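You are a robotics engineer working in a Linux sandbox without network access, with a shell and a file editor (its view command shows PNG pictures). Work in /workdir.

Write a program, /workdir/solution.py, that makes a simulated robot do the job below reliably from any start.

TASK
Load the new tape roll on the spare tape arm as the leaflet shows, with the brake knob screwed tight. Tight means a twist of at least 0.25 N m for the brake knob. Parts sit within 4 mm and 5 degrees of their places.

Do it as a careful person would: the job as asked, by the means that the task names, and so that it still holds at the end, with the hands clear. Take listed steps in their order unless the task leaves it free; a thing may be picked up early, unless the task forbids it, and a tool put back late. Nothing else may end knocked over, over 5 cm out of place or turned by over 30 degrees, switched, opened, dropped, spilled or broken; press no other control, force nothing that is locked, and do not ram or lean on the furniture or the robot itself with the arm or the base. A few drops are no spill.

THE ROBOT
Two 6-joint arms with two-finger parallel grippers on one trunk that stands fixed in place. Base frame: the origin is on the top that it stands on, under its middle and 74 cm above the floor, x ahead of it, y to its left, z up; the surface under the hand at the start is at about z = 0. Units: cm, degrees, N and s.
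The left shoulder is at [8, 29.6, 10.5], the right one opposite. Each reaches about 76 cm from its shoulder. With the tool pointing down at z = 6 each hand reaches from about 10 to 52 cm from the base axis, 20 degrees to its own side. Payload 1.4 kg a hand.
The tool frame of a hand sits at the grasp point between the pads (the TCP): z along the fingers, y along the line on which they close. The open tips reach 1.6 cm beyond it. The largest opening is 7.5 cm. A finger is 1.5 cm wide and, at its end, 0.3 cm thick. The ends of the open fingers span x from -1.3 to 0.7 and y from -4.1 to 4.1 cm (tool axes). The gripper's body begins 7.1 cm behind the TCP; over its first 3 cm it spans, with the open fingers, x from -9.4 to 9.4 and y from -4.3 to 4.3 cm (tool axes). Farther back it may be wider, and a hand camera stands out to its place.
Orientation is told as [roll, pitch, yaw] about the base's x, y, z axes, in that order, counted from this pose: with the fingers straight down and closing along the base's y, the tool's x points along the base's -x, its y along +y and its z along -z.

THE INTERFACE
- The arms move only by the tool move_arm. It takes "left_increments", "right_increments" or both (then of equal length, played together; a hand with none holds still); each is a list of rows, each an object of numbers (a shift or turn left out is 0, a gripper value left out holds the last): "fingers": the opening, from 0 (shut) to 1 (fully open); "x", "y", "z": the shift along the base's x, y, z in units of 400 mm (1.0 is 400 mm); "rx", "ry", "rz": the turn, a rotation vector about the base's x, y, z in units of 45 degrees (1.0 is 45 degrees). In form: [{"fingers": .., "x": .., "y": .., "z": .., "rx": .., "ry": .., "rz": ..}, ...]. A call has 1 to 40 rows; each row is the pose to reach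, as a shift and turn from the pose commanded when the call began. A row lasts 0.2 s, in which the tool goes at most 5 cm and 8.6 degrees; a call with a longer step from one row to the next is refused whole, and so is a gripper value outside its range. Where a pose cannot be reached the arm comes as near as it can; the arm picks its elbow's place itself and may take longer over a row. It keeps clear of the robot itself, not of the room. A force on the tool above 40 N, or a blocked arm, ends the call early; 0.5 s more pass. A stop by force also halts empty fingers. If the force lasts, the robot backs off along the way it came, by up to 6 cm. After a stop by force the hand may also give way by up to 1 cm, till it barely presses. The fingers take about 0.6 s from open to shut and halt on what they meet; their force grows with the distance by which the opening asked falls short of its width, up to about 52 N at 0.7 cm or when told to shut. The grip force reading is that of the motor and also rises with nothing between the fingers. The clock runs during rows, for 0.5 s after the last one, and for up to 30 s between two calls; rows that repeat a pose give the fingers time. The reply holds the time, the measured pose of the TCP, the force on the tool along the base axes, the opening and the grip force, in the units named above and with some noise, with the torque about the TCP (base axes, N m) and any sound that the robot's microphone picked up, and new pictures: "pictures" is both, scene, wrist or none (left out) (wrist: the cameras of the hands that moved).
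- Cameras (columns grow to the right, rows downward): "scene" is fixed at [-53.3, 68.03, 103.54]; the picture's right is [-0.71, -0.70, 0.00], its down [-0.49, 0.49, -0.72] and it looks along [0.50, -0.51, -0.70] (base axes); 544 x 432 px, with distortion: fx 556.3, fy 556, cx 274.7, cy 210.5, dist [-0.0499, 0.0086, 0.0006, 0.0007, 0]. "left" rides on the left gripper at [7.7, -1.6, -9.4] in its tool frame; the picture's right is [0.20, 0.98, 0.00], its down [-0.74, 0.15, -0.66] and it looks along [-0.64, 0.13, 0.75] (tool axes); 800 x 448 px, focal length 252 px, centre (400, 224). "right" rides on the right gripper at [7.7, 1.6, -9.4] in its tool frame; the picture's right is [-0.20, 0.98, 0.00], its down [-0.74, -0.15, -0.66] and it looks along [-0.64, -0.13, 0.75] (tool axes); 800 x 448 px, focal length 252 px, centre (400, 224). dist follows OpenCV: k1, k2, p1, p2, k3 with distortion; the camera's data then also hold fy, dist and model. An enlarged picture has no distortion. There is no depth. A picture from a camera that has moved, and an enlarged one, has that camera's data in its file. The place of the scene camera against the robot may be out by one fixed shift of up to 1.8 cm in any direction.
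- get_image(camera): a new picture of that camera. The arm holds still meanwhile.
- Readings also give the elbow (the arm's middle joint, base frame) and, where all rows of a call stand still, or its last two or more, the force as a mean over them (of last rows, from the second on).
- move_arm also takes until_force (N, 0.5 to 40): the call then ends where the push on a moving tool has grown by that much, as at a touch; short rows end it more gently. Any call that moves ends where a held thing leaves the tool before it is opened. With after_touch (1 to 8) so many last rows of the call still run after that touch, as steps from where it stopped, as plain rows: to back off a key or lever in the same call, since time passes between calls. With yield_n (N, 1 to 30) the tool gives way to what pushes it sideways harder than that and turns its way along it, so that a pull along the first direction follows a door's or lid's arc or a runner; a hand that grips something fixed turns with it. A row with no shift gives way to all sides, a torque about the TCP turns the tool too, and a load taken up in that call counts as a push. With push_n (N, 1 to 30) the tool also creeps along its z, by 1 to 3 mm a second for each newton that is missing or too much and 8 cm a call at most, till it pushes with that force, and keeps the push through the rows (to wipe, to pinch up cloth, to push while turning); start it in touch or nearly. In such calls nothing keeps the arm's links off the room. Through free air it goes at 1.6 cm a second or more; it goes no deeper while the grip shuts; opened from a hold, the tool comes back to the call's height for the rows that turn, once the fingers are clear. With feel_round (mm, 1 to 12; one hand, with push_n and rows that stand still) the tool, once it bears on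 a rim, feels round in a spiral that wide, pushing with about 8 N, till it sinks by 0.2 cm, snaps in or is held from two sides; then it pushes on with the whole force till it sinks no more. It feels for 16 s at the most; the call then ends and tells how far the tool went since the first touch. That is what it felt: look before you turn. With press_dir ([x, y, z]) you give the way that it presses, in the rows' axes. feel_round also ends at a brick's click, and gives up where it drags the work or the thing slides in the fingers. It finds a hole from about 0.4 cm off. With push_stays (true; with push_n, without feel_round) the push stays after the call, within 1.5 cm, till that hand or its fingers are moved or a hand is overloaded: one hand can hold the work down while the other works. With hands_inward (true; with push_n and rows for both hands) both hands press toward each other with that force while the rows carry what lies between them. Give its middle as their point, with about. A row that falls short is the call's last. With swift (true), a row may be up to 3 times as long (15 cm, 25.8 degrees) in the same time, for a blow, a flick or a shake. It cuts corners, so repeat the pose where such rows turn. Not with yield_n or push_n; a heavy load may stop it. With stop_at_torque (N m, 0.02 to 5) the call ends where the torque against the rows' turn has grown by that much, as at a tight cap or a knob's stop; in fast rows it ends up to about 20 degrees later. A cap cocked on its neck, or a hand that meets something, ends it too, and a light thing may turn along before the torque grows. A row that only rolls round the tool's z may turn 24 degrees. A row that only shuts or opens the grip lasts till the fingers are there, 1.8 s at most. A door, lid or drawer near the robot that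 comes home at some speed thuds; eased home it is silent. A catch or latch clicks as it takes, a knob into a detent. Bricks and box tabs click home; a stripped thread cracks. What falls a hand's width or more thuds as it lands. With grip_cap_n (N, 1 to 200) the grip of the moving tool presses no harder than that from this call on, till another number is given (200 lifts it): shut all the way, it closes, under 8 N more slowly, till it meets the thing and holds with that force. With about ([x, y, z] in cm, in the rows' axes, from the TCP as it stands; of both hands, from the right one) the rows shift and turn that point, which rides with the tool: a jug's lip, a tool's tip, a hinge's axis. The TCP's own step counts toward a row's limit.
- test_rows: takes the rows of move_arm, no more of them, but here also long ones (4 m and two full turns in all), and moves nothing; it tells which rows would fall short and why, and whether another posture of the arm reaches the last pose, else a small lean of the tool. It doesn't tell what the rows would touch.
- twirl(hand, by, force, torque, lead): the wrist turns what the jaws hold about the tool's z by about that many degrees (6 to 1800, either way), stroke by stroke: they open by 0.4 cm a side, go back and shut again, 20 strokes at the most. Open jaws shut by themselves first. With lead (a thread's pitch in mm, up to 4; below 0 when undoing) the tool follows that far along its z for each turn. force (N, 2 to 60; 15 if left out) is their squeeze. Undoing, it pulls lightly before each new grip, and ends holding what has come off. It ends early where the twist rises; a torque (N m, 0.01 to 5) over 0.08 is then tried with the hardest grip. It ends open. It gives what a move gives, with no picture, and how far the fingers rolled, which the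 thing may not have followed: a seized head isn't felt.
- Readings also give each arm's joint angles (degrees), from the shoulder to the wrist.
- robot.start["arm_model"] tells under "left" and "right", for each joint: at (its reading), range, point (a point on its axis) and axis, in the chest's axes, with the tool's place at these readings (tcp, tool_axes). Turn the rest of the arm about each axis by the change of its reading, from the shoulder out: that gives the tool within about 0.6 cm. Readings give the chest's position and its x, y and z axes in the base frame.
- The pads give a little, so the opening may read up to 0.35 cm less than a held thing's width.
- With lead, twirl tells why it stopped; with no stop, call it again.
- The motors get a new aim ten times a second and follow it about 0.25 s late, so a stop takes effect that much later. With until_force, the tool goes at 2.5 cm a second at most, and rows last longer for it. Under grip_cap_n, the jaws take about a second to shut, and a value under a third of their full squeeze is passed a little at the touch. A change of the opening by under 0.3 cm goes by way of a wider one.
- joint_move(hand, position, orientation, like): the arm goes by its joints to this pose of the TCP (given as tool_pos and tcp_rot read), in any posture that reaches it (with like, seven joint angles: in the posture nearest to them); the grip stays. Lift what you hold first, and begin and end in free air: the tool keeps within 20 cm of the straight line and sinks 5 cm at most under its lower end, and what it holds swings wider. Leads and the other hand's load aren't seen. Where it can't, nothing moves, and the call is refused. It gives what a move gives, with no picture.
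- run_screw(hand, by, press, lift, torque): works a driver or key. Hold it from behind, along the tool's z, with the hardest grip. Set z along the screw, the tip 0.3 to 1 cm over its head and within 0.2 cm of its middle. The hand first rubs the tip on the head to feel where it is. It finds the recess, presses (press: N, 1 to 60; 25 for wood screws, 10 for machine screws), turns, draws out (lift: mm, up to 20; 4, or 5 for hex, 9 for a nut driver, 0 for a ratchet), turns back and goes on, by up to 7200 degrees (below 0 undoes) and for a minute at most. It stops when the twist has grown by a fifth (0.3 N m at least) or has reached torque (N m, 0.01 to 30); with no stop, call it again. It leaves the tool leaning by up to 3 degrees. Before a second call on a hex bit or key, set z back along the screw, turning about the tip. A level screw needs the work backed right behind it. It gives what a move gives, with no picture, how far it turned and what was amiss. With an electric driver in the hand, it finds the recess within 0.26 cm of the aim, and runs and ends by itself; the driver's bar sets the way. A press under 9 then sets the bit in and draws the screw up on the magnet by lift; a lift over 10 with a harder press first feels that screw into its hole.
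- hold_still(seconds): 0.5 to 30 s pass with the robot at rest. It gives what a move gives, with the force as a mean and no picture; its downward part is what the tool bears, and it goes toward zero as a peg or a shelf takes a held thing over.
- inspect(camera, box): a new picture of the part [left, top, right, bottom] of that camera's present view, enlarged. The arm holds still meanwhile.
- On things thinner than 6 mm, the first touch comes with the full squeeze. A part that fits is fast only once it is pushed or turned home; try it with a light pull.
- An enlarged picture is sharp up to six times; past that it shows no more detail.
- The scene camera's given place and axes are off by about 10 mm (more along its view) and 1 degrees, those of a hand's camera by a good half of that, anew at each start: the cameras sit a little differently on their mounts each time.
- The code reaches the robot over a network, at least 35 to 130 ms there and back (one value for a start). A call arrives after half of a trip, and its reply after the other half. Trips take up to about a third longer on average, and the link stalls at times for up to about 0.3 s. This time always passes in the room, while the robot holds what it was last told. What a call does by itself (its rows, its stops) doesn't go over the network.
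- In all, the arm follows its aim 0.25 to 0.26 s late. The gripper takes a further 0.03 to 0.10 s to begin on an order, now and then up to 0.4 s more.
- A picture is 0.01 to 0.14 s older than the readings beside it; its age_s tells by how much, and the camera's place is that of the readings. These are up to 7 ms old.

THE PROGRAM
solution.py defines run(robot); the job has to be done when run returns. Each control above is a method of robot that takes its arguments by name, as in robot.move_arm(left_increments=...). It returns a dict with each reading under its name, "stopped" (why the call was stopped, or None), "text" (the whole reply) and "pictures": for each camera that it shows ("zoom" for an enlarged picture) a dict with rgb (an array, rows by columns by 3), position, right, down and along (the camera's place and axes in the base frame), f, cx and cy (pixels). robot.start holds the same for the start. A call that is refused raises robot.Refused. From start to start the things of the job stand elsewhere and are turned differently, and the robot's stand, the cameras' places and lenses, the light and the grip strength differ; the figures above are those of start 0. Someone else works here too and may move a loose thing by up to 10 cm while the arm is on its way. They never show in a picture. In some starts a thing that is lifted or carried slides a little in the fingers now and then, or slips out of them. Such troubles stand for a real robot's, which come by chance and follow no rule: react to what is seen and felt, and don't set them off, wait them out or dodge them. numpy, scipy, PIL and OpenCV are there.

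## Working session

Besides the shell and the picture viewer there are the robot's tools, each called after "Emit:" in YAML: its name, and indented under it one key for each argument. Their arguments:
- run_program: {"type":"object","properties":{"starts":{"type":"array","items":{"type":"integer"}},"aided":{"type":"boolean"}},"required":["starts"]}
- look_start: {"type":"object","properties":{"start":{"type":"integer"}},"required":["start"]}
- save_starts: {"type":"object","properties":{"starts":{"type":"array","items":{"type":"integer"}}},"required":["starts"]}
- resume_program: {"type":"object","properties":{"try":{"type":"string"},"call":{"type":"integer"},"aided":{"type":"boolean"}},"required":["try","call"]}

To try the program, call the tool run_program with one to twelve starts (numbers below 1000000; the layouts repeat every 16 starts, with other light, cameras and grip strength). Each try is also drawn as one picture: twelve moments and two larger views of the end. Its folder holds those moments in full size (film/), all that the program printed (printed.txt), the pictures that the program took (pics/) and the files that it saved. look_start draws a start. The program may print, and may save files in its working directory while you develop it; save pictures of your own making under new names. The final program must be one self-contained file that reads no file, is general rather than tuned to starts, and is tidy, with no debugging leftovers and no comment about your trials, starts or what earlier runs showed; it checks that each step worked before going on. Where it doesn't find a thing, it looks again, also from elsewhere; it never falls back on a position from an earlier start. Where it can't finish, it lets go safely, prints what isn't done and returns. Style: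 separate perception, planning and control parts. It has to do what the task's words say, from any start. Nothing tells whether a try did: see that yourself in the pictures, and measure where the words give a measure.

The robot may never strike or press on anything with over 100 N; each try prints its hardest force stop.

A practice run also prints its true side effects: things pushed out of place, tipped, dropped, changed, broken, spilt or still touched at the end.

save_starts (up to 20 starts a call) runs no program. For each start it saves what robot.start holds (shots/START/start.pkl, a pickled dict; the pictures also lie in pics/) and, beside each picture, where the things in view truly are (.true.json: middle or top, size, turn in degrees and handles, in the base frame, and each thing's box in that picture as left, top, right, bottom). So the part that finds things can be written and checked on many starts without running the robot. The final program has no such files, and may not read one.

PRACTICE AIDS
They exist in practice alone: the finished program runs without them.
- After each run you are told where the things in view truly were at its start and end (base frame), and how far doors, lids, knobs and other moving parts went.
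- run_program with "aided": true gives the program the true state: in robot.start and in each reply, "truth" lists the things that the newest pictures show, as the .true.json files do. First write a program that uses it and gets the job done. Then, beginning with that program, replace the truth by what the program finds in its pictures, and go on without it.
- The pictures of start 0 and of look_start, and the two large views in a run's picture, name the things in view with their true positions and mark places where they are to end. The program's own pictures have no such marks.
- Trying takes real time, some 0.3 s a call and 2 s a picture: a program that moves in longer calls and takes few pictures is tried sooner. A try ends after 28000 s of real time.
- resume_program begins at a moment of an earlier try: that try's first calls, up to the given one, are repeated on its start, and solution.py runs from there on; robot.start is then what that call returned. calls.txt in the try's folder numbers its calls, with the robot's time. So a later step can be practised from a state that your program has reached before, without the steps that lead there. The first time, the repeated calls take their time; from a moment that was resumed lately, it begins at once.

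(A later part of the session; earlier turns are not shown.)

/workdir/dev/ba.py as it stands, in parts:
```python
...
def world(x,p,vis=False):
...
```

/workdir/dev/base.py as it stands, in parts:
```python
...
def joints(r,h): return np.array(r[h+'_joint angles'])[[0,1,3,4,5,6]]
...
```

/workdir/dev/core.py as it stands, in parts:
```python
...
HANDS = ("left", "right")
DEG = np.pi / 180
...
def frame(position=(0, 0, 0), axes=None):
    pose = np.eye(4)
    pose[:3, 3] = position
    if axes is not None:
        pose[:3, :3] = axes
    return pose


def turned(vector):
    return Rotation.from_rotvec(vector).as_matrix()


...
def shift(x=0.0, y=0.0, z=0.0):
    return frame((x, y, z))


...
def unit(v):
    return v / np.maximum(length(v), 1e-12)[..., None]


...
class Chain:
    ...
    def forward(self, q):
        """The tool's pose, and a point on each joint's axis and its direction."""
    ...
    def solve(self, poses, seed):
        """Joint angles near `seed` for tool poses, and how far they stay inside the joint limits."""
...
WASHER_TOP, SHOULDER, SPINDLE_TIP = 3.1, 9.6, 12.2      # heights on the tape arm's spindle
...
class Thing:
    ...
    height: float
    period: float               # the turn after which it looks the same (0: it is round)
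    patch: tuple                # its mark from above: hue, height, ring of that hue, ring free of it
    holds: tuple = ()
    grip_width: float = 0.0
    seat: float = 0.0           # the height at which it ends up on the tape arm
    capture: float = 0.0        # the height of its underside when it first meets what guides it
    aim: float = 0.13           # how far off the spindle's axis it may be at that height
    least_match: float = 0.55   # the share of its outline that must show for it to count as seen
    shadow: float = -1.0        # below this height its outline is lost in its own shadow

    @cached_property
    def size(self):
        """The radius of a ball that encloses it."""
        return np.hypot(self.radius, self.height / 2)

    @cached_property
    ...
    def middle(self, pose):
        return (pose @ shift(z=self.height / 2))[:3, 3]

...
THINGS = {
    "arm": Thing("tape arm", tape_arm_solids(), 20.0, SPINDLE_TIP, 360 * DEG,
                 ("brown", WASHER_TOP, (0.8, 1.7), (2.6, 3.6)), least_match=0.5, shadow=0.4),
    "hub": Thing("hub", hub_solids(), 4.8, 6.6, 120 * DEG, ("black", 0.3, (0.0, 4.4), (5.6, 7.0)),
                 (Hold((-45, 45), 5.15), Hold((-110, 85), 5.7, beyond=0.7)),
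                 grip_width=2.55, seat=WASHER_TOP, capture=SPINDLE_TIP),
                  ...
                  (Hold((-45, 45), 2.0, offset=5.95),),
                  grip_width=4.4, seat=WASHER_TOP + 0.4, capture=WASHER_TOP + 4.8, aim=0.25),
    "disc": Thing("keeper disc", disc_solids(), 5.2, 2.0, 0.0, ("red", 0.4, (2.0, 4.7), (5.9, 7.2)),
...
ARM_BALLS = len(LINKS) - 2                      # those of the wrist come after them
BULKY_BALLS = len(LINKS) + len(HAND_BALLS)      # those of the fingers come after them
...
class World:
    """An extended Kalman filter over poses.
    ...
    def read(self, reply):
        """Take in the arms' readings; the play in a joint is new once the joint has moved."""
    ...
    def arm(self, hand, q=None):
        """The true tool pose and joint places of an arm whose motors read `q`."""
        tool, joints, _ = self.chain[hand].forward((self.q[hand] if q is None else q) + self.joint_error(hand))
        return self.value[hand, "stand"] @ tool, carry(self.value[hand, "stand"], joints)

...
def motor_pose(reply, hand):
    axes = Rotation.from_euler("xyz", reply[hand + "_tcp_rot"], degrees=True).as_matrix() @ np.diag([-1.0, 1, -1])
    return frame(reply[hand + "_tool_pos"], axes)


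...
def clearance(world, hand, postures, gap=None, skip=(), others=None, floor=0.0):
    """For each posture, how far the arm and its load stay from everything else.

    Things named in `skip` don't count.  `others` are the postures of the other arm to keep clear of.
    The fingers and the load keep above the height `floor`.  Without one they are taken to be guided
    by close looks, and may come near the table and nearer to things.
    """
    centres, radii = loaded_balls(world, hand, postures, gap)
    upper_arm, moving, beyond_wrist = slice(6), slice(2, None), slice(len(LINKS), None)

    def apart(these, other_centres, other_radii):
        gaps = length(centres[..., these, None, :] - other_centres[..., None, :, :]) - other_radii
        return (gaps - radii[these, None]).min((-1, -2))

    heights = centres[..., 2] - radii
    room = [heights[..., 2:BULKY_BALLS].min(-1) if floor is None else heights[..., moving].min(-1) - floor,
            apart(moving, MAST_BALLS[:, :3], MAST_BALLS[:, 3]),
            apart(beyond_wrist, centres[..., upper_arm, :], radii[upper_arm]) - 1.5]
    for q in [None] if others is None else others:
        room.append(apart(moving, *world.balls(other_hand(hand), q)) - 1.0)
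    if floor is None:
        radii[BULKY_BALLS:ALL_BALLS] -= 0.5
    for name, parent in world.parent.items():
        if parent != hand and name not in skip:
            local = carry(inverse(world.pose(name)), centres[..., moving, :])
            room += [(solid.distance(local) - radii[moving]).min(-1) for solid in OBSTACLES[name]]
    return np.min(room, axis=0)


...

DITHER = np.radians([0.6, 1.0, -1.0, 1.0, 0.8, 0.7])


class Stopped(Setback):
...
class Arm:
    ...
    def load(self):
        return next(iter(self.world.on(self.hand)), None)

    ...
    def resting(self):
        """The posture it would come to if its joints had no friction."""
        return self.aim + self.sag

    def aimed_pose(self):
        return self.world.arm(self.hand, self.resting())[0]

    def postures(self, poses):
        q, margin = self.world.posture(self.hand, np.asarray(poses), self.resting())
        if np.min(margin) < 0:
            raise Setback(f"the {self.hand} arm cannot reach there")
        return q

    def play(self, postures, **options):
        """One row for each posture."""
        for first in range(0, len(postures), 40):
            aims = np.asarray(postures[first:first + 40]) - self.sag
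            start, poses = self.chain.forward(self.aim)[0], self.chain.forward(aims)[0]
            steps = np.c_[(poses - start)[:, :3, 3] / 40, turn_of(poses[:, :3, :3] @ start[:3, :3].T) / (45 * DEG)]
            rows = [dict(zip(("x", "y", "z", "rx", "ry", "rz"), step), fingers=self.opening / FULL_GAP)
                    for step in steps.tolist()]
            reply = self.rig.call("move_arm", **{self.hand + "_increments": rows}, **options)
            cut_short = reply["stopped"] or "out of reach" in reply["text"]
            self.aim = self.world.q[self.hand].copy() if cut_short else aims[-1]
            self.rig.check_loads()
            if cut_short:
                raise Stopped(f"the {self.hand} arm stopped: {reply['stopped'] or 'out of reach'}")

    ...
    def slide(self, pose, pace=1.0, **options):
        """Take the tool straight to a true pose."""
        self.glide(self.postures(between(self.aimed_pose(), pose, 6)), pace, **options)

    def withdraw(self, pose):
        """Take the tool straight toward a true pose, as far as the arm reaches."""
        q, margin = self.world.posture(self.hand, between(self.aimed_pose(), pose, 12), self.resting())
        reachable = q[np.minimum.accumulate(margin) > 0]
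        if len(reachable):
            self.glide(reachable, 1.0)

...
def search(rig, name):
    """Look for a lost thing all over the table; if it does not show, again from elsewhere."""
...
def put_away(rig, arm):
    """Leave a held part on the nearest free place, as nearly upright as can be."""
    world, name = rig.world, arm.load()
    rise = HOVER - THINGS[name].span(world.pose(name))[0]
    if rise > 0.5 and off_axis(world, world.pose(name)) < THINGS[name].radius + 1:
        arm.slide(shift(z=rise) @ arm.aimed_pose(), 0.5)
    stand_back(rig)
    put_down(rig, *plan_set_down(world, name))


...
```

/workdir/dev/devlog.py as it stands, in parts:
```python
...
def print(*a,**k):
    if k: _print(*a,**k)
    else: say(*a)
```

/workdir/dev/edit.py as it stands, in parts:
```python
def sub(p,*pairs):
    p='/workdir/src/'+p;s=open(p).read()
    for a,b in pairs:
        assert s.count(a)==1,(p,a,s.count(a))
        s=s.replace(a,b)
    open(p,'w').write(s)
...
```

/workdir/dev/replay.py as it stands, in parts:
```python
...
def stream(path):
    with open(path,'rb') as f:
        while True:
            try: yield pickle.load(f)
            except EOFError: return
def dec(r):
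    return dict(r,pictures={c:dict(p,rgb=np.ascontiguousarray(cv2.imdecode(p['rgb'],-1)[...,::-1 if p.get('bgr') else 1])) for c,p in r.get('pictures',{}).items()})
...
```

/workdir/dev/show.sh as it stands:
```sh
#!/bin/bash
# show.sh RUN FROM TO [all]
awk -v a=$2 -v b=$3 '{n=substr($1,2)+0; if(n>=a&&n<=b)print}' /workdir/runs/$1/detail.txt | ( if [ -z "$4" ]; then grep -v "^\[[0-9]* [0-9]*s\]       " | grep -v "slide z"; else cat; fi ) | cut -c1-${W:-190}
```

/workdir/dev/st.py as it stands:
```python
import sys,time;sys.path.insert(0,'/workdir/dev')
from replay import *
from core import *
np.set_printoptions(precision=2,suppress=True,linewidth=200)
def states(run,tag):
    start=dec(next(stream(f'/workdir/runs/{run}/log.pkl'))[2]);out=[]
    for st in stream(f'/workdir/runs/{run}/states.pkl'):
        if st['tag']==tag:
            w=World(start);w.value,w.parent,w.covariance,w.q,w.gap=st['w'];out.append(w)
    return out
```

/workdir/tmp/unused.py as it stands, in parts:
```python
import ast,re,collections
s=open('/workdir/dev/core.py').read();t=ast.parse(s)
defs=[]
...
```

```bash
cd /workdir && cat > tmp/arr.py <<'E'
import re,glob,sys
for d in sorted(glob.glob('runs/01[4-6]*')+glob.glob('runs/02[2-9]*')+glob.glob('runs/0[3-9]*')):
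    try: L=open(d+'/detail.txt').read().split('\n')
    except: continue
    out=[]
    for i,l in enumerate(L):
        m=re.search(r'> mount  <(\w+) (\w+) t(\S+) s(\S+) a(\S+)>',l)
        if m and m[1]==sys.argv[1]:
            prev=[x for x in L[:i] if '< take' in x][-1:]
            nxt=[x for x in L[i:] if '< study_load' in x][:1]
            if nxt: print(d[5:],m[2],m[3],m[4],m[5],'| took lean',re.search(r'lean (\S+)',prev[0])[1] if prev else '', '|',nxt[0].split('study_load')[1])
E
python tmp/arr.py roll
```

```text
014_start10 left 20 1 -45 | took lean 4.3 |   roll@left [-0.22  0.22 15.89] lean 1.0 | truth [30.9, 10.2, 15.8] 1
014_start11 left 30 -1 -102 | took lean 4.4 |   roll@left [ 0.28  1.23 13.97] lean 1.9 | truth [21.1, -18.8, 13.9] 2
014_start12 left 20 -1 -29 | took lean 4.0 |   roll@left [-0.1   0.08 15.9 ] lean 1.2 | truth [30.7, 20.1, 15.9] 1
014_start13 right 20 1 55 | took lean 5.9 |   roll@right [-0.53 -0.3  16.22] lean 0.4 | truth [30.2, -10.3, 16.1] 0
014_start14 right 20 1 32 | took lean 4.8 |   roll@right [-0.4  -0.22 16.61] lean 0.4 | truth [30.5, -15.0, 16.5] 0
014_start15 left 20 1 -34 | took lean 4.4 |   roll@left [-0.35  0.36 15.41] lean 2.2 | truth [30.7, 0.4, 15.2] 2
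014_start4 left 20 1 -26 | took lean 4.6 |   roll@left [-0.56  0.62 15.72] lean 2.0 | truth [30.5, 0.6, 15.6] 2
014_start5 right 20 -1 15 | took lean 6.0 |   roll@right [-0.46 -0.41 16.58] lean 0.7 | truth [30.5, -10.5, 16.4] 1
014_start6 right 20 1 43 | took lean 5.5 |   roll@right [-0.32 -0.01 16.36] lean 0.7 | truth [30.6, -0.1, 16.2] 0
014_start7 right 20 1 44 | took lean 5.4 |   roll@right [-0.57 -0.32 16.26] lean 0.5 | truth [30.2, -20.4, 16.1] 1
014_start9 left 20 1 -14 | took lean 4.7 |   roll@left [-0.81  0.5  15.61] lean 2.3 | truth [30.1, 0.5, 15.5] 2
015_start16 left 20 -1 -57 | took lean 2.2 |   roll@left [-0.25  0.58 15.26] lean 3.0 | truth [20.7, 0.6, 15.2] 3
015_start18 left 20 -1 -45 | took lean 4.2 |   roll@left [-0.06 -0.04 15.39] lean 4.0 | truth [25.7, 15.0, 15.3] 4
015_start25 left 20 1 -22 | took lean 4.8 |   roll@left [-0.87  0.6  15.69] lean 2.3 | truth [30.1, 0.6, 15.6] 2
015_start26 left 20 1 -53 | took lean 4.0 |   roll@left [ 0.08  0.12 15.71] lean 0.6 | truth [31.2, 10.1, 15.6] 1
015_start28 left 20 -1 -21 | took lean 3.9 |   roll@left [-0.15 -0.21 16.07] lean 0.6 | truth [30.8, 20.1, 16.0] 1
015_start31 left 20 1 -34 | took lean 4.2 |   roll@left [-0.35  0.5  15.61] lean 1.7 | truth [30.7, 0.4, 15.5] 2
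022_start34 left 20 -1 -44 | took lean 4.3 |   roll@left [-0.49  0.16 16.05] lean 0.9 | truth [25.5, 15.2, 15.9] 1
022_start35 left 20 1 -53 | took lean 4.7 |   roll@left [ 0.14 -0.04 15.9 ] lean 0.4 | truth [31.1, 10.1, 15.9] 1
022_start36 left 20 1 -34 | took lean 4.4 |   roll@left [-0.43  0.66 15.72] lean 1.9 | truth [30.6, 0.7, 15.6] 2
022_start37 left 25 1 -44 | took lean 3.4 |   roll@left [-0.54  0.36 15.14] lean 2.0 | truth [30.5, -9.6, 15.0] 2
022_start38 left 20 -1 -65 | took lean 2.9 |   roll@left [-0.49  0.77 14.69] lean 4.7 | truth [30.7, 0.7, 14.8] 4
022_start39 right 20 1 43 | took lean 4.8 |   roll@right [-0.72 -0.34 15.48] lean 3.1 | truth [30.4, -20.3, 15.7] 3
022_start40 left 20 1 -78 | took lean 2.7 |   roll@left [-0.22  0.45 15.04] lean 3.5 | truth [25.9, -4.6, 15.0] 3
022_start41 left 20 -1 -59 | took lean 3.5 |   roll@left [-0.6   0.13 15.01] lean 1.8 | truth [30.6, 0.3, 15.2] 1
023_start5 left 25 1 -44 | took lean 4.7 |   roll@left [-0.33  0.38 15.19] lean 2.5 | truth [30.6, -9.6, 14.8] 3
023_start7 right 20 1 58 | took lean 4.8 |   roll@right [-0.53 -0.58 16.32] lean 1.4 | truth [30.3, -20.5, 16.2] 1
023_start8 left 20 -1 -101 | took lean 2.4 |   roll@left [-0.81  1.22 14.67] lean 5.1 | truth [25.3, -3.7, 14.6] 5
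023_start9 left 20 -1 -82 | took lean 4.2 |   roll@left [-0.52  0.51 15.59] lean 1.9 | truth [30.5, 0.6, 15.4] 2
023_start9 left 20 -1 -82 | took lean 3.2 |   roll@left [-0.71  1.05 15.43] lean 2.7 | truth [30.3, 1.1, 15.3] 3
024_start11 left 35 1 -65 | took lean 3.6 |   roll@left [-0.98  1.57 14.01] lean 5.8 | truth [19.7, -18.4, 14.1] 5
024_start2 left 20 -1 -90 | took lean 4.0 |   roll@left [-0.53  1.02 16.  ] lean 2.0 | truth [25.5, 16.1, 15.9] 2
024_start21 right 20 -1 16 | took lean 6.1 |   roll@right [-0.79 -0.31 16.77] lean 0.5 | truth [30.3, -10.4, 16.5] 1
024_start24 left 20 1 -78 | took lean 2.3 |   roll@left [-0.12  0.29 14.75] lean 3.4 | truth [26.0, -4.8, 14.6] 3
026_start105 left 20 -1 -82 | took lean 4.2 |   roll@left [-0.51  0.29 15.19] lean 2.5 | truth [30.7, 0.5, 15.2] 2
026_start107 left 30 1 -44 | took lean 3.7 |   roll@left [-0.44  0.93 13.45] lean 5.5 | truth [20.3, -19.1, 13.6] 5
```

```bash
cd /workdir && cat > tmp/sag.py <<'E'
import sys,glob,os;sys.path.insert(0,'dev')
from st import *
from scipy.spatial.transform import Rotation as R
rows=[]
for d in sorted(glob.glob('runs/02[2-6]*')):
    if not os.path.exists(d+'/log.pkl'): continue
    L=list(stream(d+'/log.pkl'));w=World(dec(L[0][2]))
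    V={}
    for v in stream(d+'/views.pkl'): V[v['n']]=v
    cmd={h:motor_pose(L[0][2],h) for h in HANDS}
    for i,(n,k,r) in enumerate(L):
        if n!='move_arm': continue
        for h in HANDS:
            rr=k.get(h+'_increments')
            if not rr: continue
            x=rr[-1];c=cmd[h]
            cmd[h]=frame(c[:3,3]+40*np.array([x['x'],x['y'],x['z']]),turned(45*DEG*np.array([x['rx'],x['ry'],x['rz']]))@c[:3,:3])
            if r['stopped'] or 'out of reach' in r['text']: cmd[h]=motor_pose(r,h);continue
            if len(rr)==10 and abs(x['x'])+abs(x['y'])+abs(x['z'])<1e-6:
                ch=w.chain[h];q=ch.solve(motor_pose(r,h),np.radians(r[h+'_joint angles'])[ch.moving])[0]
                if r[h+'_finger_gap']>5 or r[h+'_grip_force']<20: cmd[h]=motor_pose(r,h);continue
                v=next((V[j] for j in range(i,i+8) if j in V),None)
                if v and v['parent'].get('roll')==h:
                    a=ch.solve(cmd[h],q)[0];T,p,ax=ch.forward(q);c=THINGS['roll'].middle(T@v['value']['roll'])
                    lev=np.cross(ax,c-p)[:,2]
                    rows.append((d,h,np.degrees(q-a),lev,(T-cmd[h])[2,3]))
S=np.array([r[2] for r in rows]);Lv=np.array([r[3] for r in rows])
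for j in range(6):
    c=np.polyfit(Lv[:,j],S[:,j],1) if j else (0,0);c0=(Lv[:,j]@S[:,j])/(Lv[:,j]@Lv[:,j]+1e-9)
    print(j,c,'through 0: %.4f'%c0,'res %.2f'%np.std(S[:,j]-c0*Lv[:,j]),'raw %.2f'%S[:,j].std())
for r in rows[::3]: print(r[0][5:],r[1],r[2],r[3],'%.2f'%r[4])
E
OMP_NUM_THREADS=1 python tmp/sag.py
```

```text
0 (0, 0) through 0: 0.0000 res 0.13 raw 0.13
1 [-0.06 -0.14] through 0: -0.0556 res 0.30 raw 0.67
2 [-0.03  0.75] through 0: -0.0533 res 0.33 raw 0.34
3 [-0.35 -0.12] through 0: -0.3284 res 0.55 raw 1.21
4 [-0.41 -0.04] through 0: -0.4124 res 0.23 raw 1.99
5 [-0.34 -0.05] through 0: -0.3412 res 0.19 raw 0.75
022_start34 left [-0.19  1.12  1.63  0.39 -2.29  0.17] [  0.   -20.95 -27.02  -1.88   5.32  -1.59] -1.28
022_start35 left [-0.15  1.59  1.58  0.97  1.99 -0.73] [ -0.   -27.25 -27.17  -2.18  -4.52   1.08] -1.50
022_start36 left [ 0.01  1.36  1.29  0.52  2.09 -0.54] [  0.   -23.26 -25.18  -0.13  -5.46   1.36] -1.23
022_start37 left [-0.11  1.14  1.27  1.28  2.14 -0.8 ] [ -0.   -24.18 -29.68  -4.57  -5.33   2.22] -1.37
022_start37 left [-0.08  2.99  1.79  2.62  1.8  -0.79] [ -0.   -45.9  -33.5   -8.44  -4.24   2.64] -3.80
022_start38 left [-0.    2.08  1.92  1.86 -1.91  0.93] [ -0.   -36.74 -30.76  -5.53   4.71  -1.93] -2.49
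022_start39 right [ 0.13  1.26  1.42  2.64 -2.09  0.77] [  0.   -24.5  -30.8   -5.58   4.56  -1.91] -1.48
022_start40 left [ 0.08  2.34  1.72  0.42  2.12 -0.75] [ -0.   -39.39 -29.45  -4.3   -4.9    2.06] -2.74
022_start41 left [-0.    2.23  1.41  1.83 -2.27  0.95] [ -0.   -37.73 -31.91  -6.7    4.93  -2.3 ] -2.47
023_start5 left [ 0.04  2.8   1.74  2.57  1.96 -1.03] [ -0.   -45.68 -33.93  -8.75  -4.79   2.84] -3.65
023_start5 right [-0.08  1.72  1.68  1.83  1.66 -0.58] [  0.   -27.9  -27.96  -2.9   -4.75   1.11] -1.62
023_start7 right [-0.21  1.3   1.27  2.77 -1.77  0.55] [  0.   -23.96 -30.32  -5.67   3.91  -1.65] -1.25
023_start8 left [-0.03  2.32  1.07  2.33 -1.49  0.55] [ -0.   -38.8  -32.5   -7.89   3.89  -2.19] -2.20
023_start9 left [-0.23  1.07  1.79  0.64 -2.14  0.66] [  0.   -25.18 -28.81  -3.7    4.69  -1.73] -1.48
023_start9 left [-0.14  1.89  2.18  1.4  -1.11  0.51] [ -0.   -36.65 -31.26  -6.3    3.31  -1.8 ] -2.33
023_start9 left [ 0.05  1.23  2.44  1.88 -1.63  0.56] [ -0.   -36.36 -32.35  -7.58   3.74  -2.2 ] -2.19
023_start9 right [ 0.2   1.12  1.22  0.59  2.64 -0.54] [ -0.   -21.   -27.58  -2.45  -5.53   2.05] -1.21
024_start11 left [-0.09  3.23  1.52  3.69  1.8  -1.27] [ -0.   -49.62 -35.16  -9.96  -4.88   3.18] -4.52
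024_start2 left [-0.28  1.42  1.31  0.64 -2.32  0.26] [  0.   -20.93 -26.91  -1.77   5.37  -1.59] -1.25
024_start21 right [-0.11  2.74  2.11  0.55  1.66 -0.4 ] [  0.   -40.43 -27.16  -1.95  -5.54   1.28] -2.96
024_start24 left [-0.16  0.48  1.25 -0.8   1.81 -0.97] [  0.   -14.86 -24.99   0.24  -3.35   1.38] -0.74
024_start24 left [-0.06  1.71  1.67  0.66  2.51 -0.78] [ -0.   -39.33 -29.44  -4.34  -5.22   2.17] -2.29
026_start105 left [-0.21  1.65  1.1   2.71 -1.92  0.36] [ -0.   -37.63 -32.79  -7.61   4.12  -2.2 ] -1.86
026_start107 left [ 0.01  3.29  1.81  3.76  1.13 -0.93] [ -0.   -49.38 -34.24  -9.23  -3.26   2.7 ] -4.31
```

```bash
cd /workdir && cat > tmp/s.py <<'E'
import sys;sys.path.insert(0,'/workdir/dev')
from edit import *
sub('b_models.py',('''    least_match: float = 0.55 ''','''    weight: float = 0.0         # N, where it is enough to bend an arm
    least_match: float = 0.55 '''),
('capture=WASHER_TOP + 4.8, aim=0.25),','capture=WASHER_TOP + 4.8, aim=0.25, weight=7.7),'),
('return (pose @ shift(z=self.height / 2))[:3, 3]','return (pose @ shift(z=self.height / 2))[..., :3, 3]'))
sub('d_planning.py',('''    heights = centres[..., 2] - radii
    room = [heights[..., 2:BULKY_BALLS].min(-1) if floor is None else heights[..., moving].min(-1) - floor,
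''','''    heights = centres[..., 2] - radii
    foot, shoulder, wrist = (centres[..., ball, :2] for ball in (0, 1, ARM_BALLS))
    room = [heights[..., 2:BULKY_BALLS].min(-1) if floor is None else heights[..., moving].min(-1) - floor,
            ((wrist - foot) * unit(shoulder - foot)).sum(-1) - 4.0,     # a wrist over the foot leaves the arm singular
'''))
sub('e_control.py',('''DITHER = np.radians([0.6, 1.0, -1.0, 1.0, 0.8, 0.7])
''','''DITHER = np.radians([0.6, 1.0, -1.0, 1.0, 0.8, 0.7])
STIFFNESS = np.array([8000, 8000, 8000, 1200, 1200, 1200])      # of the joints, in N cm per radian
'''),
('''    def postures(self, poses):
''','''    def droop(self, postures):
        """By how much the weight of the load should bend the joints."""
        name = self.load()
        if not name:
            return 0.0
        tool, points, axes = self.chain.forward(postures)
        levers = THINGS[name].middle(tool @ self.world.value[name])[..., None, :] - points
        return -THINGS[name].weight * np.cross(axes, levers)[..., 2] / STIFFNESS

    def postures(self, poses):
'''),
('''            aims = np.asarray(postures[first:first + 40]) - self.sag
''','''            goals = np.asarray(postures[first:first + 40])
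            aims = goals - self.sag - self.droop(goals) + self.droop(self.resting())
'''),
('''            self.aim = self.world.q[self.hand].copy() if cut_short else aims[-1]
''','''            self.aim, self.sag = self.world.q[self.hand].copy() if cut_short else aims[-1], goals[-1] - aims[-1]
'''))
sub('h_job.py',("        arm.slide(shift(z=rise) @ arm.aimed_pose(), 0.5)\n","        arm.withdraw(shift(z=rise) @ arm.aimed_pose())\n"))
E
python tmp/s.py && python build.py devlog && python tmp/unused.py; awk 'length>120' dev/core.py; ls tmp/*.py dev/*.py
```

```text
unused ['run']
undefined []
edges {'eye'}
dev/ba.py
dev/base.py
dev/bench.py
dev/core.py
dev/devlog.py
dev/dims.py
dev/drops.py
dev/dropset.py
dev/edit.py
dev/errfit.py
dev/errfit2.py
dev/errmodel.py
dev/exp1_body.py
dev/exp2_body.py
dev/fal.py
dev/fing.py
dev/fing2.py
dev/measure.py
dev/measure2.py
dev/mstat.py
dev/raw.py
dev/refit.py
dev/replay.py
dev/resume.py
dev/resume0.py
dev/st.py
dev/t_cal.py
dev/t_det.py
dev/t_fallen.py
dev/t_fing.py
dev/t_plan.py
dev/tip.py
dev/vcat.py
dev/viz.py
tmp/armstat.py
tmp/arr.py
tmp/k.py
tmp/kin0.py
tmp/s.py
tmp/sag.py
tmp/sol_keep.py
tmp/solution_025.py
tmp/stops.py
tmp/t1.py
tmp/unused.py
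```

Emit:
run_program:
  starts: [123,112,113,114,115,116,117,118,119,120,121,122]
  aided: true

```text
start 123: the program ran to its end; ended at 845 s after 358 calls; force stops 0; side effects: none; picture: runs/028_start123/film.png
truly, at the start (base frame, cm): ribbed roll hub middle [18.2, -36.4, 3.3], turned -109.0 degrees; new sealer tape roll middle [25.1, 16.8, 2.4], turned -83.0 degrees; keeper disc middle [23.9, -60.0, 1.0], turned -99.0 degrees; brake knob middle [23.2, -4.9, 1.2], turned 34.0 degrees; leaflet middle [49.0, 9.8, 13.3], turned -85.0 degrees
truly, at the end (base frame, cm): ribbed roll hub middle [21.0, -20.0, 6.4], turned -52.0 degrees; new sealer tape roll middle [21.0, -20.1, 5.9], turned -94.0 degrees; keeper disc middle [21.0, -20.0, 9.3], turned -51.0 degrees; brake knob middle [21.0, -20.0, 11.4], turned 5.0 degrees; leaflet middle [49.0, 9.8, 13.3], turned -85.0 degrees
[358] Done: all four parts are in their places, and the brake knob took 0.57 N m.

start 112: the program ran to its end; ended at 848 s after 382 calls; force stops 0; side effects: none; picture: runs/028_start112/film.png
truly, at the start (base frame, cm): ribbed roll hub middle [21.0, -14.2, 3.3], turned 172.0 degrees; new sealer tape roll middle [22.4, 35.8, 2.4], turned 163.0 degrees; keeper disc middle [23.9, -43.0, 1.0], turned 48.0 degrees; brake knob middle [28.4, 10.7, 1.2], turned 16.0 degrees; leaflet middle [49.2, 14.8, 13.3], turned -87.0 degrees
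truly, at the end (base frame, cm): new sealer tape roll middle [21.0, 0.0, 5.9], turned 54.0 degrees; keeper disc middle [21.0, 0.1, 9.3], turned -169.0 degrees; brake knob middle [21.0, 0.0, 11.4], turned 37.0 degrees; leaflet middle [49.2, 14.8, 13.3], turned -87.0 degrees
[382] Done: all four parts are in their places, and the brake knob took 0.51 N m.

start 113: the program ran to its end; ended at 777 s after 339 calls; force stops 0; side effects: none; picture: runs/028_start113/film.png
truly, at the start (base frame, cm): ribbed roll hub middle [24.5, -30.9, 3.3], turned -147.0 degrees; new sealer tape roll middle [18.1, 4.7, 2.4], turned 111.0 degrees; keeper disc middle [31.1, -52.2, 1.0], turned 60.0 degrees; brake knob middle [21.7, -18.3, 1.2], turned 89.0 degrees; leaflet middle [52.2, 10.0, 13.3], turned -79.0 degrees
truly, at the end (base frame, cm): ribbed roll hub middle [31.0, -20.0, 6.4], turned -81.0 degrees; new sealer tape roll middle [31.0, -20.0, 5.9], turned 64.0 degrees; keeper disc middle [31.0, -20.0, 9.3], turned 119.0 degrees; brake knob middle [31.0, -20.0, 11.4], turned 100.0 degrees; leaflet middle [52.2, 10.0, 13.3], turned -79.0 degrees
[339] Done: all four parts are in their places, and the brake knob took 0.58 N m.

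start 114: the program ran to its end; ended at 815 s after 341 calls; force stops 0; side effects: none; picture: runs/028_start114/film.png
truly, at the start (base frame, cm): ribbed roll hub middle [30.8, -1.0, 3.3], turned 140.0 degrees; new sealer tape roll middle [29.5, 41.9, 2.4], turned -85.0 degrees; keeper disc middle [5.7, -13.7, 1.0], turned -28.0 degrees; brake knob middle [33.5, -21.7, 1.2], turned -52.0 degrees; leaflet middle [57.0, 37.4, 13.3], turned -87.0 degrees
truly, at the end (base frame, cm): new sealer tape roll middle [26.1, 15.0, 5.9], turned 158.0 degrees; keeper disc middle [26.0, 15.0, 9.3], turned 40.0 degrees; brake knob middle [26.0, 15.0, 11.4], turned -25.0 degrees; leaflet middle [57.0, 37.4, 13.3], turned -87.0 degrees
[202] Setback: no clear way for the left arm.
[206] While clearing the hands: no clear way for the left arm.
[210] While clearing the hands: no clear way for the left arm.
[214] While clearing the hands: no clear way for the left arm.
[341] Done: all four parts are in their places, and the brake knob took 0.53 N m.

start 115: the program ran to its end; ended at 778 s after 337 calls; force stops 0; side effects: none; picture: runs/028_start115/film.png
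truly, at the start (base frame, cm): ribbed roll hub middle [46.9, -30.4, 3.3], turned 31.0 degrees; new sealer tape roll middle [38.4, 24.5, 2.4], turned -43.0 degrees; keeper disc middle [12.4, 9.7, 1.0], turned 121.0 degrees; brake knob middle [20.4, -14.9, 1.2], turned -130.0 degrees; leaflet middle [63.4, 38.9, 13.3], turned -90.0 degrees
truly, at the end (base frame, cm): new sealer tape roll middle [31.1, 9.9, 5.9], turned -100.0 degrees; keeper disc middle [31.0, 10.0, 9.3], turned 98.0 degrees; brake knob middle [31.0, 10.0, 11.4], turned -127.0 degrees; leaflet middle [63.4, 38.9, 13.3], turned -90.0 degrees
[337] Done: all four parts are in their places, and the brake knob took 0.50 N m.

start 116: the program ran to its end; ended at 781 s after 342 calls; force stops 0; side effects: none; picture: runs/028_start116/film.png
truly, at the start (base frame, cm): ribbed roll hub middle [33.3, 15.6, 3.3], turned 15.0 degrees; new sealer tape roll middle [34.4, 36.2, 2.4], turned 37.0 degrees; keeper disc middle [18.8, -18.5, 1.0], turned -4.0 degrees; brake knob middle [27.7, -6.9, 1.2], turned -25.0 degrees; leaflet middle [62.5, 18.9, 13.3], turned -93.0 degrees
truly, at the end (base frame, cm): ribbed roll hub middle [31.0, 0.0, 6.4], turned -7.0 degrees; new sealer tape roll middle [31.2, 0.0, 5.9], turned -8.0 degrees; keeper disc middle [31.0, 0.0, 9.3], turned 22.0 degrees; brake knob middle [31.0, 0.0, 11.4], turned -55.0 degrees; leaflet middle [62.5, 18.9, 13.3], turned -93.0 degrees
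[342] Done: all four parts are in their places, and the brake knob took 0.55 N m.

start 117: the program ran to its end; ended at 797 s after 367 calls; force stops 0; side effects: none; picture: runs/028_start117/film.png
truly, at the start (base frame, cm): ribbed roll hub middle [21.6, -19.3, 3.3], turned 85.0 degrees; new sealer tape roll middle [29.6, 10.5, 2.4], turned 51.0 degrees; keeper disc middle [34.4, -33.6, 1.0], turned -75.0 degrees; brake knob middle [31.4, -20.1, 1.2], turned -60.0 degrees; leaflet middle [58.5, 18.9, 13.3], turned -91.0 degrees
truly, at the end (base frame, cm): ribbed roll hub middle [31.0, -10.0, 6.4], turned 99.0 degrees; new sealer tape roll middle [31.1, -10.1, 5.9], turned 47.0 degrees; keeper disc middle [30.9, -10.0, 9.3], turned -30.0 degrees; brake knob middle [31.0, -10.0, 11.4], turned 61.0 degrees; leaflet middle [58.5, 18.9, 13.3], turned -91.0 degrees
[367] Done: all four parts are in their places, and the brake knob took 0.54 N m.

start 118: the program ran to its end; ended at 831 s after 391 calls; force stops 0; side effects: none; picture: runs/028_start118/film.png
truly, at the start (base frame, cm): ribbed roll hub middle [13.2, -11.1, 3.3], turned 151.0 degrees; new sealer tape roll middle [21.8, 14.0, 2.4], turned 0.0 degrees; keeper disc middle [27.8, -23.3, 1.0], turned 22.0 degrees; brake knob middle [41.0, -13.9, 1.2], turned 61.0 degrees; leaflet middle [53.4, 33.3, 13.3], turned -107.0 degrees
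truly, at the end (base frame, cm): ribbed roll hub middle [31.0, 0.0, 6.4], turned 177.0 degrees; new sealer tape roll middle [31.1, 0.0, 5.9], turned -34.0 degrees; keeper disc middle [31.0, 0.0, 9.3], turned 101.0 degrees; brake knob middle [31.0, 0.0, 11.4], turned 49.0 degrees; leaflet middle [53.4, 33.3, 13.3], turned -107.0 degrees
[37] Setback: the hub slipped out of the fingers.
[391] Done: all four parts are in their places, and the brake knob took 0.56 N m.

start 119: the program ran to its end; ended at 887 s after 413 calls; force stops 0; side effects: none; picture: runs/028_start119/film.png
truly, at the start (base frame, cm): ribbed roll hub middle [31.5, -39.6, 3.3], turned -93.0 degrees; new sealer tape roll middle [26.7, -2.0, 2.4], turned 42.0 degrees; keeper disc middle [31.9, -53.7, 1.0], turned 72.0 degrees; brake knob middle [19.0, -18.4, 1.2], turned -152.0 degrees; leaflet middle [55.4, 7.2, 13.3], turned -97.0 degrees
truly, at the end (base frame, cm): ribbed roll hub middle [31.0, -20.0, 6.4], turned -52.0 degrees; new sealer tape roll middle [31.0, -20.0, 5.9], turned 34.0 degrees; keeper disc middle [31.0, -20.0, 9.3], turned 135.0 degrees; brake knob middle [31.0, -20.0, 11.4], turned 82.0 degrees; leaflet middle [55.4, 7.2, 13.3], turned -97.0 degrees
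[202] Setback: the brake knob slipped out of the fingers.
[413] Done: all four parts are in their places, and the brake knob took 0.55 N m.

start 120: the program ran to its end; ended at 723 s after 319 calls; force stops 0; side effects: none; picture: runs/028_start120/film.png
truly, at the start (base frame, cm): ribbed roll hub middle [29.5, 8.0, 3.3], turned -41.0 degrees; new sealer tape roll middle [25.1, 28.2, 2.4], turned -76.0 degrees; keeper disc middle [24.0, -26.5, 1.0], turned 49.0 degrees; brake knob middle [40.3, -22.2, 1.2], turned 47.0 degrees; leaflet middle [56.5, 9.0, 13.3], turned -89.0 degrees
truly, at the end (base frame, cm): new sealer tape roll middle [26.1, -5.0, 5.9], turned -116.0 degrees; keeper disc middle [26.1, -5.1, 9.3], turned 14.0 degrees; brake knob middle [26.0, -5.0, 11.4], turned 67.0 degrees; leaflet middle [56.5, 9.0, 13.3], turned -89.0 degrees
[319] Done: all four parts are in their places, and the brake knob took 0.69 N m.

start 121: the program ran to its end; ended at 751 s after 322 calls; force stops 0; side effects: none; picture: runs/028_start121/film.png
truly, at the start (base frame, cm): ribbed roll hub middle [19.5, -21.8, 3.3], turned 108.0 degrees; new sealer tape roll middle [34.9, 39.5, 2.4], turned -119.0 degrees; keeper disc middle [37.2, -45.1, 1.0], turned -164.0 degrees; brake knob middle [16.7, 6.3, 1.2], turned -134.0 degrees; leaflet middle [59.7, 30.1, 13.3], turned -91.0 degrees
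truly, at the end (base frame, cm): new sealer tape roll middle [31.1, 0.0, 5.9], turned 137.0 degrees; keeper disc middle [31.1, 0.0, 9.3], turned -104.0 degrees; brake knob middle [31.0, 0.0, 11.4], turned 164.0 degrees; leaflet middle [59.7, 30.1, 13.3], turned -91.0 degrees
[322] Done: all four parts are in their places, and the brake knob took 0.69 N m.

start 122: the program ran to its end; ended at 832 s after 377 calls; force stops 0; side effects: none; picture: runs/028_start122/film.png
truly, at the start (base frame, cm): ribbed roll hub middle [18.4, -1.4, 3.3], turned -177.0 degrees; new sealer tape roll middle [31.1, 36.3, 2.4], turned -115.0 degrees; keeper disc middle [18.7, -19.4, 1.0], turned -51.0 degrees; brake knob middle [44.0, -2.7, 1.2], turned 40.0 degrees; leaflet middle [57.7, 37.0, 13.3], turned -97.0 degrees
truly, at the end (base frame, cm): new sealer tape roll middle [31.1, 10.0, 5.9], turned 176.0 degrees; keeper disc middle [31.1, 9.9, 9.3], turned -14.0 degrees; brake knob middle [31.0, 10.0, 11.4], turned 55.0 degrees; leaflet middle [57.7, 37.0, 13.3], turned -97.0 degrees
[26] Setback: something has been moved.
[377] Done: all four parts are in their places, and the brake knob took 0.51 N m.
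```

```bash
cd /workdir && W=220 dev/show.sh 028_start114 150 250 | head -70; python tmp/arr.py roll | grep "^028"
```

```text
[153 284s] < lower  disc@left [-0.02 -0.02  9.31] lean 0.2 | truth [25.9, 15.0, 9.3] 0
[153 284s] > let_go  <disc left t20 s1 a-37> arm
[156 289s] < let_go  disc@arm [-0.05 -0.03  9.34] lean 0.2 | truth [26.0, 15.0, 9.3] 0
[156 289s] > measure_seat  disc 
[158 289s] < measure_seat  disc@arm [0.   0.02 9.4 ] lean 0.2 | truth [26.0, 15.0, 9.3] 0
[158 289s] < mount  disc@arm [0.01 0.02 9.34] lean 0.2 | truth [26.0, 15.0, 9.3] 0
[158 289s] < fit  disc@arm [0.01 0.02 9.34] lean 0.2 | truth [26.0, 15.0, 9.3] 0
[160 300s] > fit  knob
[160 300s] > take  <knob right t25 s1 a17>
[160 300s] > reach_for  <knob right t25 s1 a17>
[169 318s] < reach_for  knob@None [  7.8  -36.78   1.18] lean 0.1 | truth [33.5, -21.7, 1.2] 0
[173 327s] > study_load  right
[174 327s] < study_load  knob@right [  5.71 -37.5    7.6 ] lean 0.9 | truth [31.5, -22.3, 7.5] 0
[174 327s] < take  knob@right [  5.71 -37.5    7.6 ] lean 0.9 | truth [31.5, -22.3, 7.5] 0
[174 327s] > mount  <knob right t25 s1 a81>
[178 350s] > study_load  right left
[180 350s] < study_load  knob@right [-0.31  0.28 14.03] lean 1.8 | truth [26.0, 15.2, 14.0] 2
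[180 350s] > line_up  <knob right t25 s1 a81> 12.799999999999999
[184 355s] > study_load  right left
[186 355s] < study_load  knob@right [ 0.35  0.04 13.98] lean 0.3 | truth [26.3, 15.0, 13.9] 1
[190 361s] > study_load  right left
[192 361s] < study_load  knob@right [-0.02 -0.06 13.88] lean 0.2 | truth [26.0, 14.9, 13.8] 0
[192 361s] < line_up  knob@right [-0.02 -0.06 13.88] lean 0.2 | truth [26.0, 14.9, 13.8] 0
[192 361s] > lower  <knob right t25 s1 a81> [25.59 15.38 11.05] l0 0.40249999999999947
[196 367s] < lower  knob@right [-0.11  0.04 12.31] lean 0.9 | truth [26.0, 15.0, 12.2] 0
[197 371s] > let_go  <knob right t25 s1 a44> arm
[200 375s] < let_go  knob@arm [ 0.03 -0.07 12.32] lean 0.6 | truth [26.0, 15.0, 12.2] 0
[200 375s] > measure_seat  knob 
[202 375s] < measure_seat  knob@arm [-0.03 -0.05 12.27] lean 0.5 | truth [26.0, 15.0, 12.2] 0
[202 375s] < mount  knob@arm [-0.02 -0.04 12.25] lean 0.4 | truth [26.0, 15.0, 12.2] 0
[202 375s] < fit  knob@arm [-0.02 -0.04 12.25] lean 0.4 | truth [26.0, 15.0, 12.2] 0
[202 375s] ** Setback: no clear way for the left arm.
[202 375s] > recover 
[206 396s] ** While clearing the hands: no clear way for the left arm.
[210 415s] ** While clearing the hands: no clear way for the left arm.
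[214 435s] ** While clearing the hands: no clear way for the left arm.
[221 481s] < recover  
[221 481s] > tighten 
[221 481s] > reach_for  <knob left t20 s1 a-37>
[230 500s] < reach_for  knob@arm [-0.02  0.03 12.29] lean 0.2 | truth [26.0, 15.0, 12.2] 0
[230 500s] > stroke  1 0.6
[234 513s] < stroke False twist 0.11 z 13.10 lag [-0.08  0.06  0.38] [-0.42 -0.33  1.08] F [-2.1, 0.2, 1.8] M [-0.08, -0.08, 0.1] gap 4.54 knob@arm [-0.02  0.03 12.25] lean 0.2 | truth [26.0, 15.0, 12.1] 0
[234 513s] > stroke  1 0.6
[238 527s] < stroke False twist 0.02 z 13.03 lag [-0.07  0.11  0.36] [-0.31 -0.25  1.04] F [-1.8, 1.5, 2.1] M [0.0, 0.48, 0.01] gap 4.51 knob@arm [-0.02  0.03 12.21] lean 0.2 | truth [26.0, 15.0, 12.1] 0
[238 527s] > stroke  1 0.6
[242 542s] < stroke False twist 0.04 z 13.02 lag [-0.12  0.02  0.39] [-0.79 -0.1   1.41] F [0.2, 1.5, 3.8] M [-0.18, 0.66, 0.04] gap 4.49 knob@arm [-0.02  0.03 12.17] lean 0.2 | truth [26.0, 15.0, 12.1] 0
[242 542s] > stroke  1 0.6
[246 556s] < stroke False twist 0.12 z 12.99 lag [-0.15 -0.05  0.4 ] [-0.57  0.06  1.54] F [-0.9, 3.3, 2.8] M [-0.1, 0.68, 0.12] gap 4.48 knob@arm [-0.02  0.03 12.13] lean 0.2 | truth [26.0, 15.0, 12.0] 0
[246 556s] > stroke  1 0.6
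[250 571s] < stroke False twist 0.06 z 12.87 lag [-0.09 -0.01  0.32] [-0.36  0.13  1.21] F [-1.2, 2.5, -0.4] M [-0.19, 0.18, 0.05] gap 4.49 knob@arm [-0.02  0.03 12.09] lean 0.2 | truth [26.0, 15.0, 12.0] 0
[250 571s] > stroke  1 0.6
028_start112 left 20 -1 -56 | took lean 2.4 |   roll@left [-0.19 -0.07 16.03] lean 0.5 | truth [20.8, 0.0, 15.9] 0
028_start113 right 20 1 19 | took lean 5.0 |   roll@right [-0.13 -0.07 16.44] lean 0.4 | truth [30.8, -20.0, 16.4] 1
028_start114 left 20 -1 -90 | took lean 4.0 |   roll@left [-0.19  0.18 16.26] lean 0.5 | truth [25.8, 15.2, 16.1] 1
028_start115 left 20 1 -54 | took lean 5.2 |   roll@left [ 0.13  0.05 16.13] lean 0.2 | truth [31.1, 10.0, 16.0] 1
028_start116 left 20 1 -33 | took lean 4.6 |   roll@left [-0.15  0.41 16.31] lean 0.0 | truth [30.9, 0.5, 16.2] 0
028_start117 left 25 1 -44 | took lean 5.0 |   roll@left [-0.08  0.3  16.27] lean 0.3 | truth [30.9, -9.6, 16.1] 0
028_start118 right 20 1 35 | took lean 5.2 |   roll@right [-0.21  0.11 16.15] lean 0.4 | truth [30.8, 0.2, 15.9] 0
028_start119 right 20 1 44 | took lean 4.5 |   roll@right [-0.13 -0.16 16.28] lean 0.2 | truth [30.8, -20.1, 16.1] 0
028_start120 left 20 1 -77 | took lean 2.8 |   roll@left [-0.18 -0.08 16.29] lean 0.7 | truth [25.8, -5.1, 16.2] 0
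028_start121 left 20 -1 -82 | took lean 4.2 |   roll@left [-0.51  0.22 16.55] lean 0.6 | truth [30.6, 0.2, 16.3] 1
028_start122 left 20 -1 -53 | took lean 4.2 |   roll@left [-0.28 -0.2  16.08] lean 2.6 | truth [30.8, 9.9, 16.0] 3
028_start123 left 35 1 -72 | took lean 4.0 |   roll@left [-0.15  0.22 16.42] lean 2.3 | truth [20.8, -19.7, 16.4] 3
```

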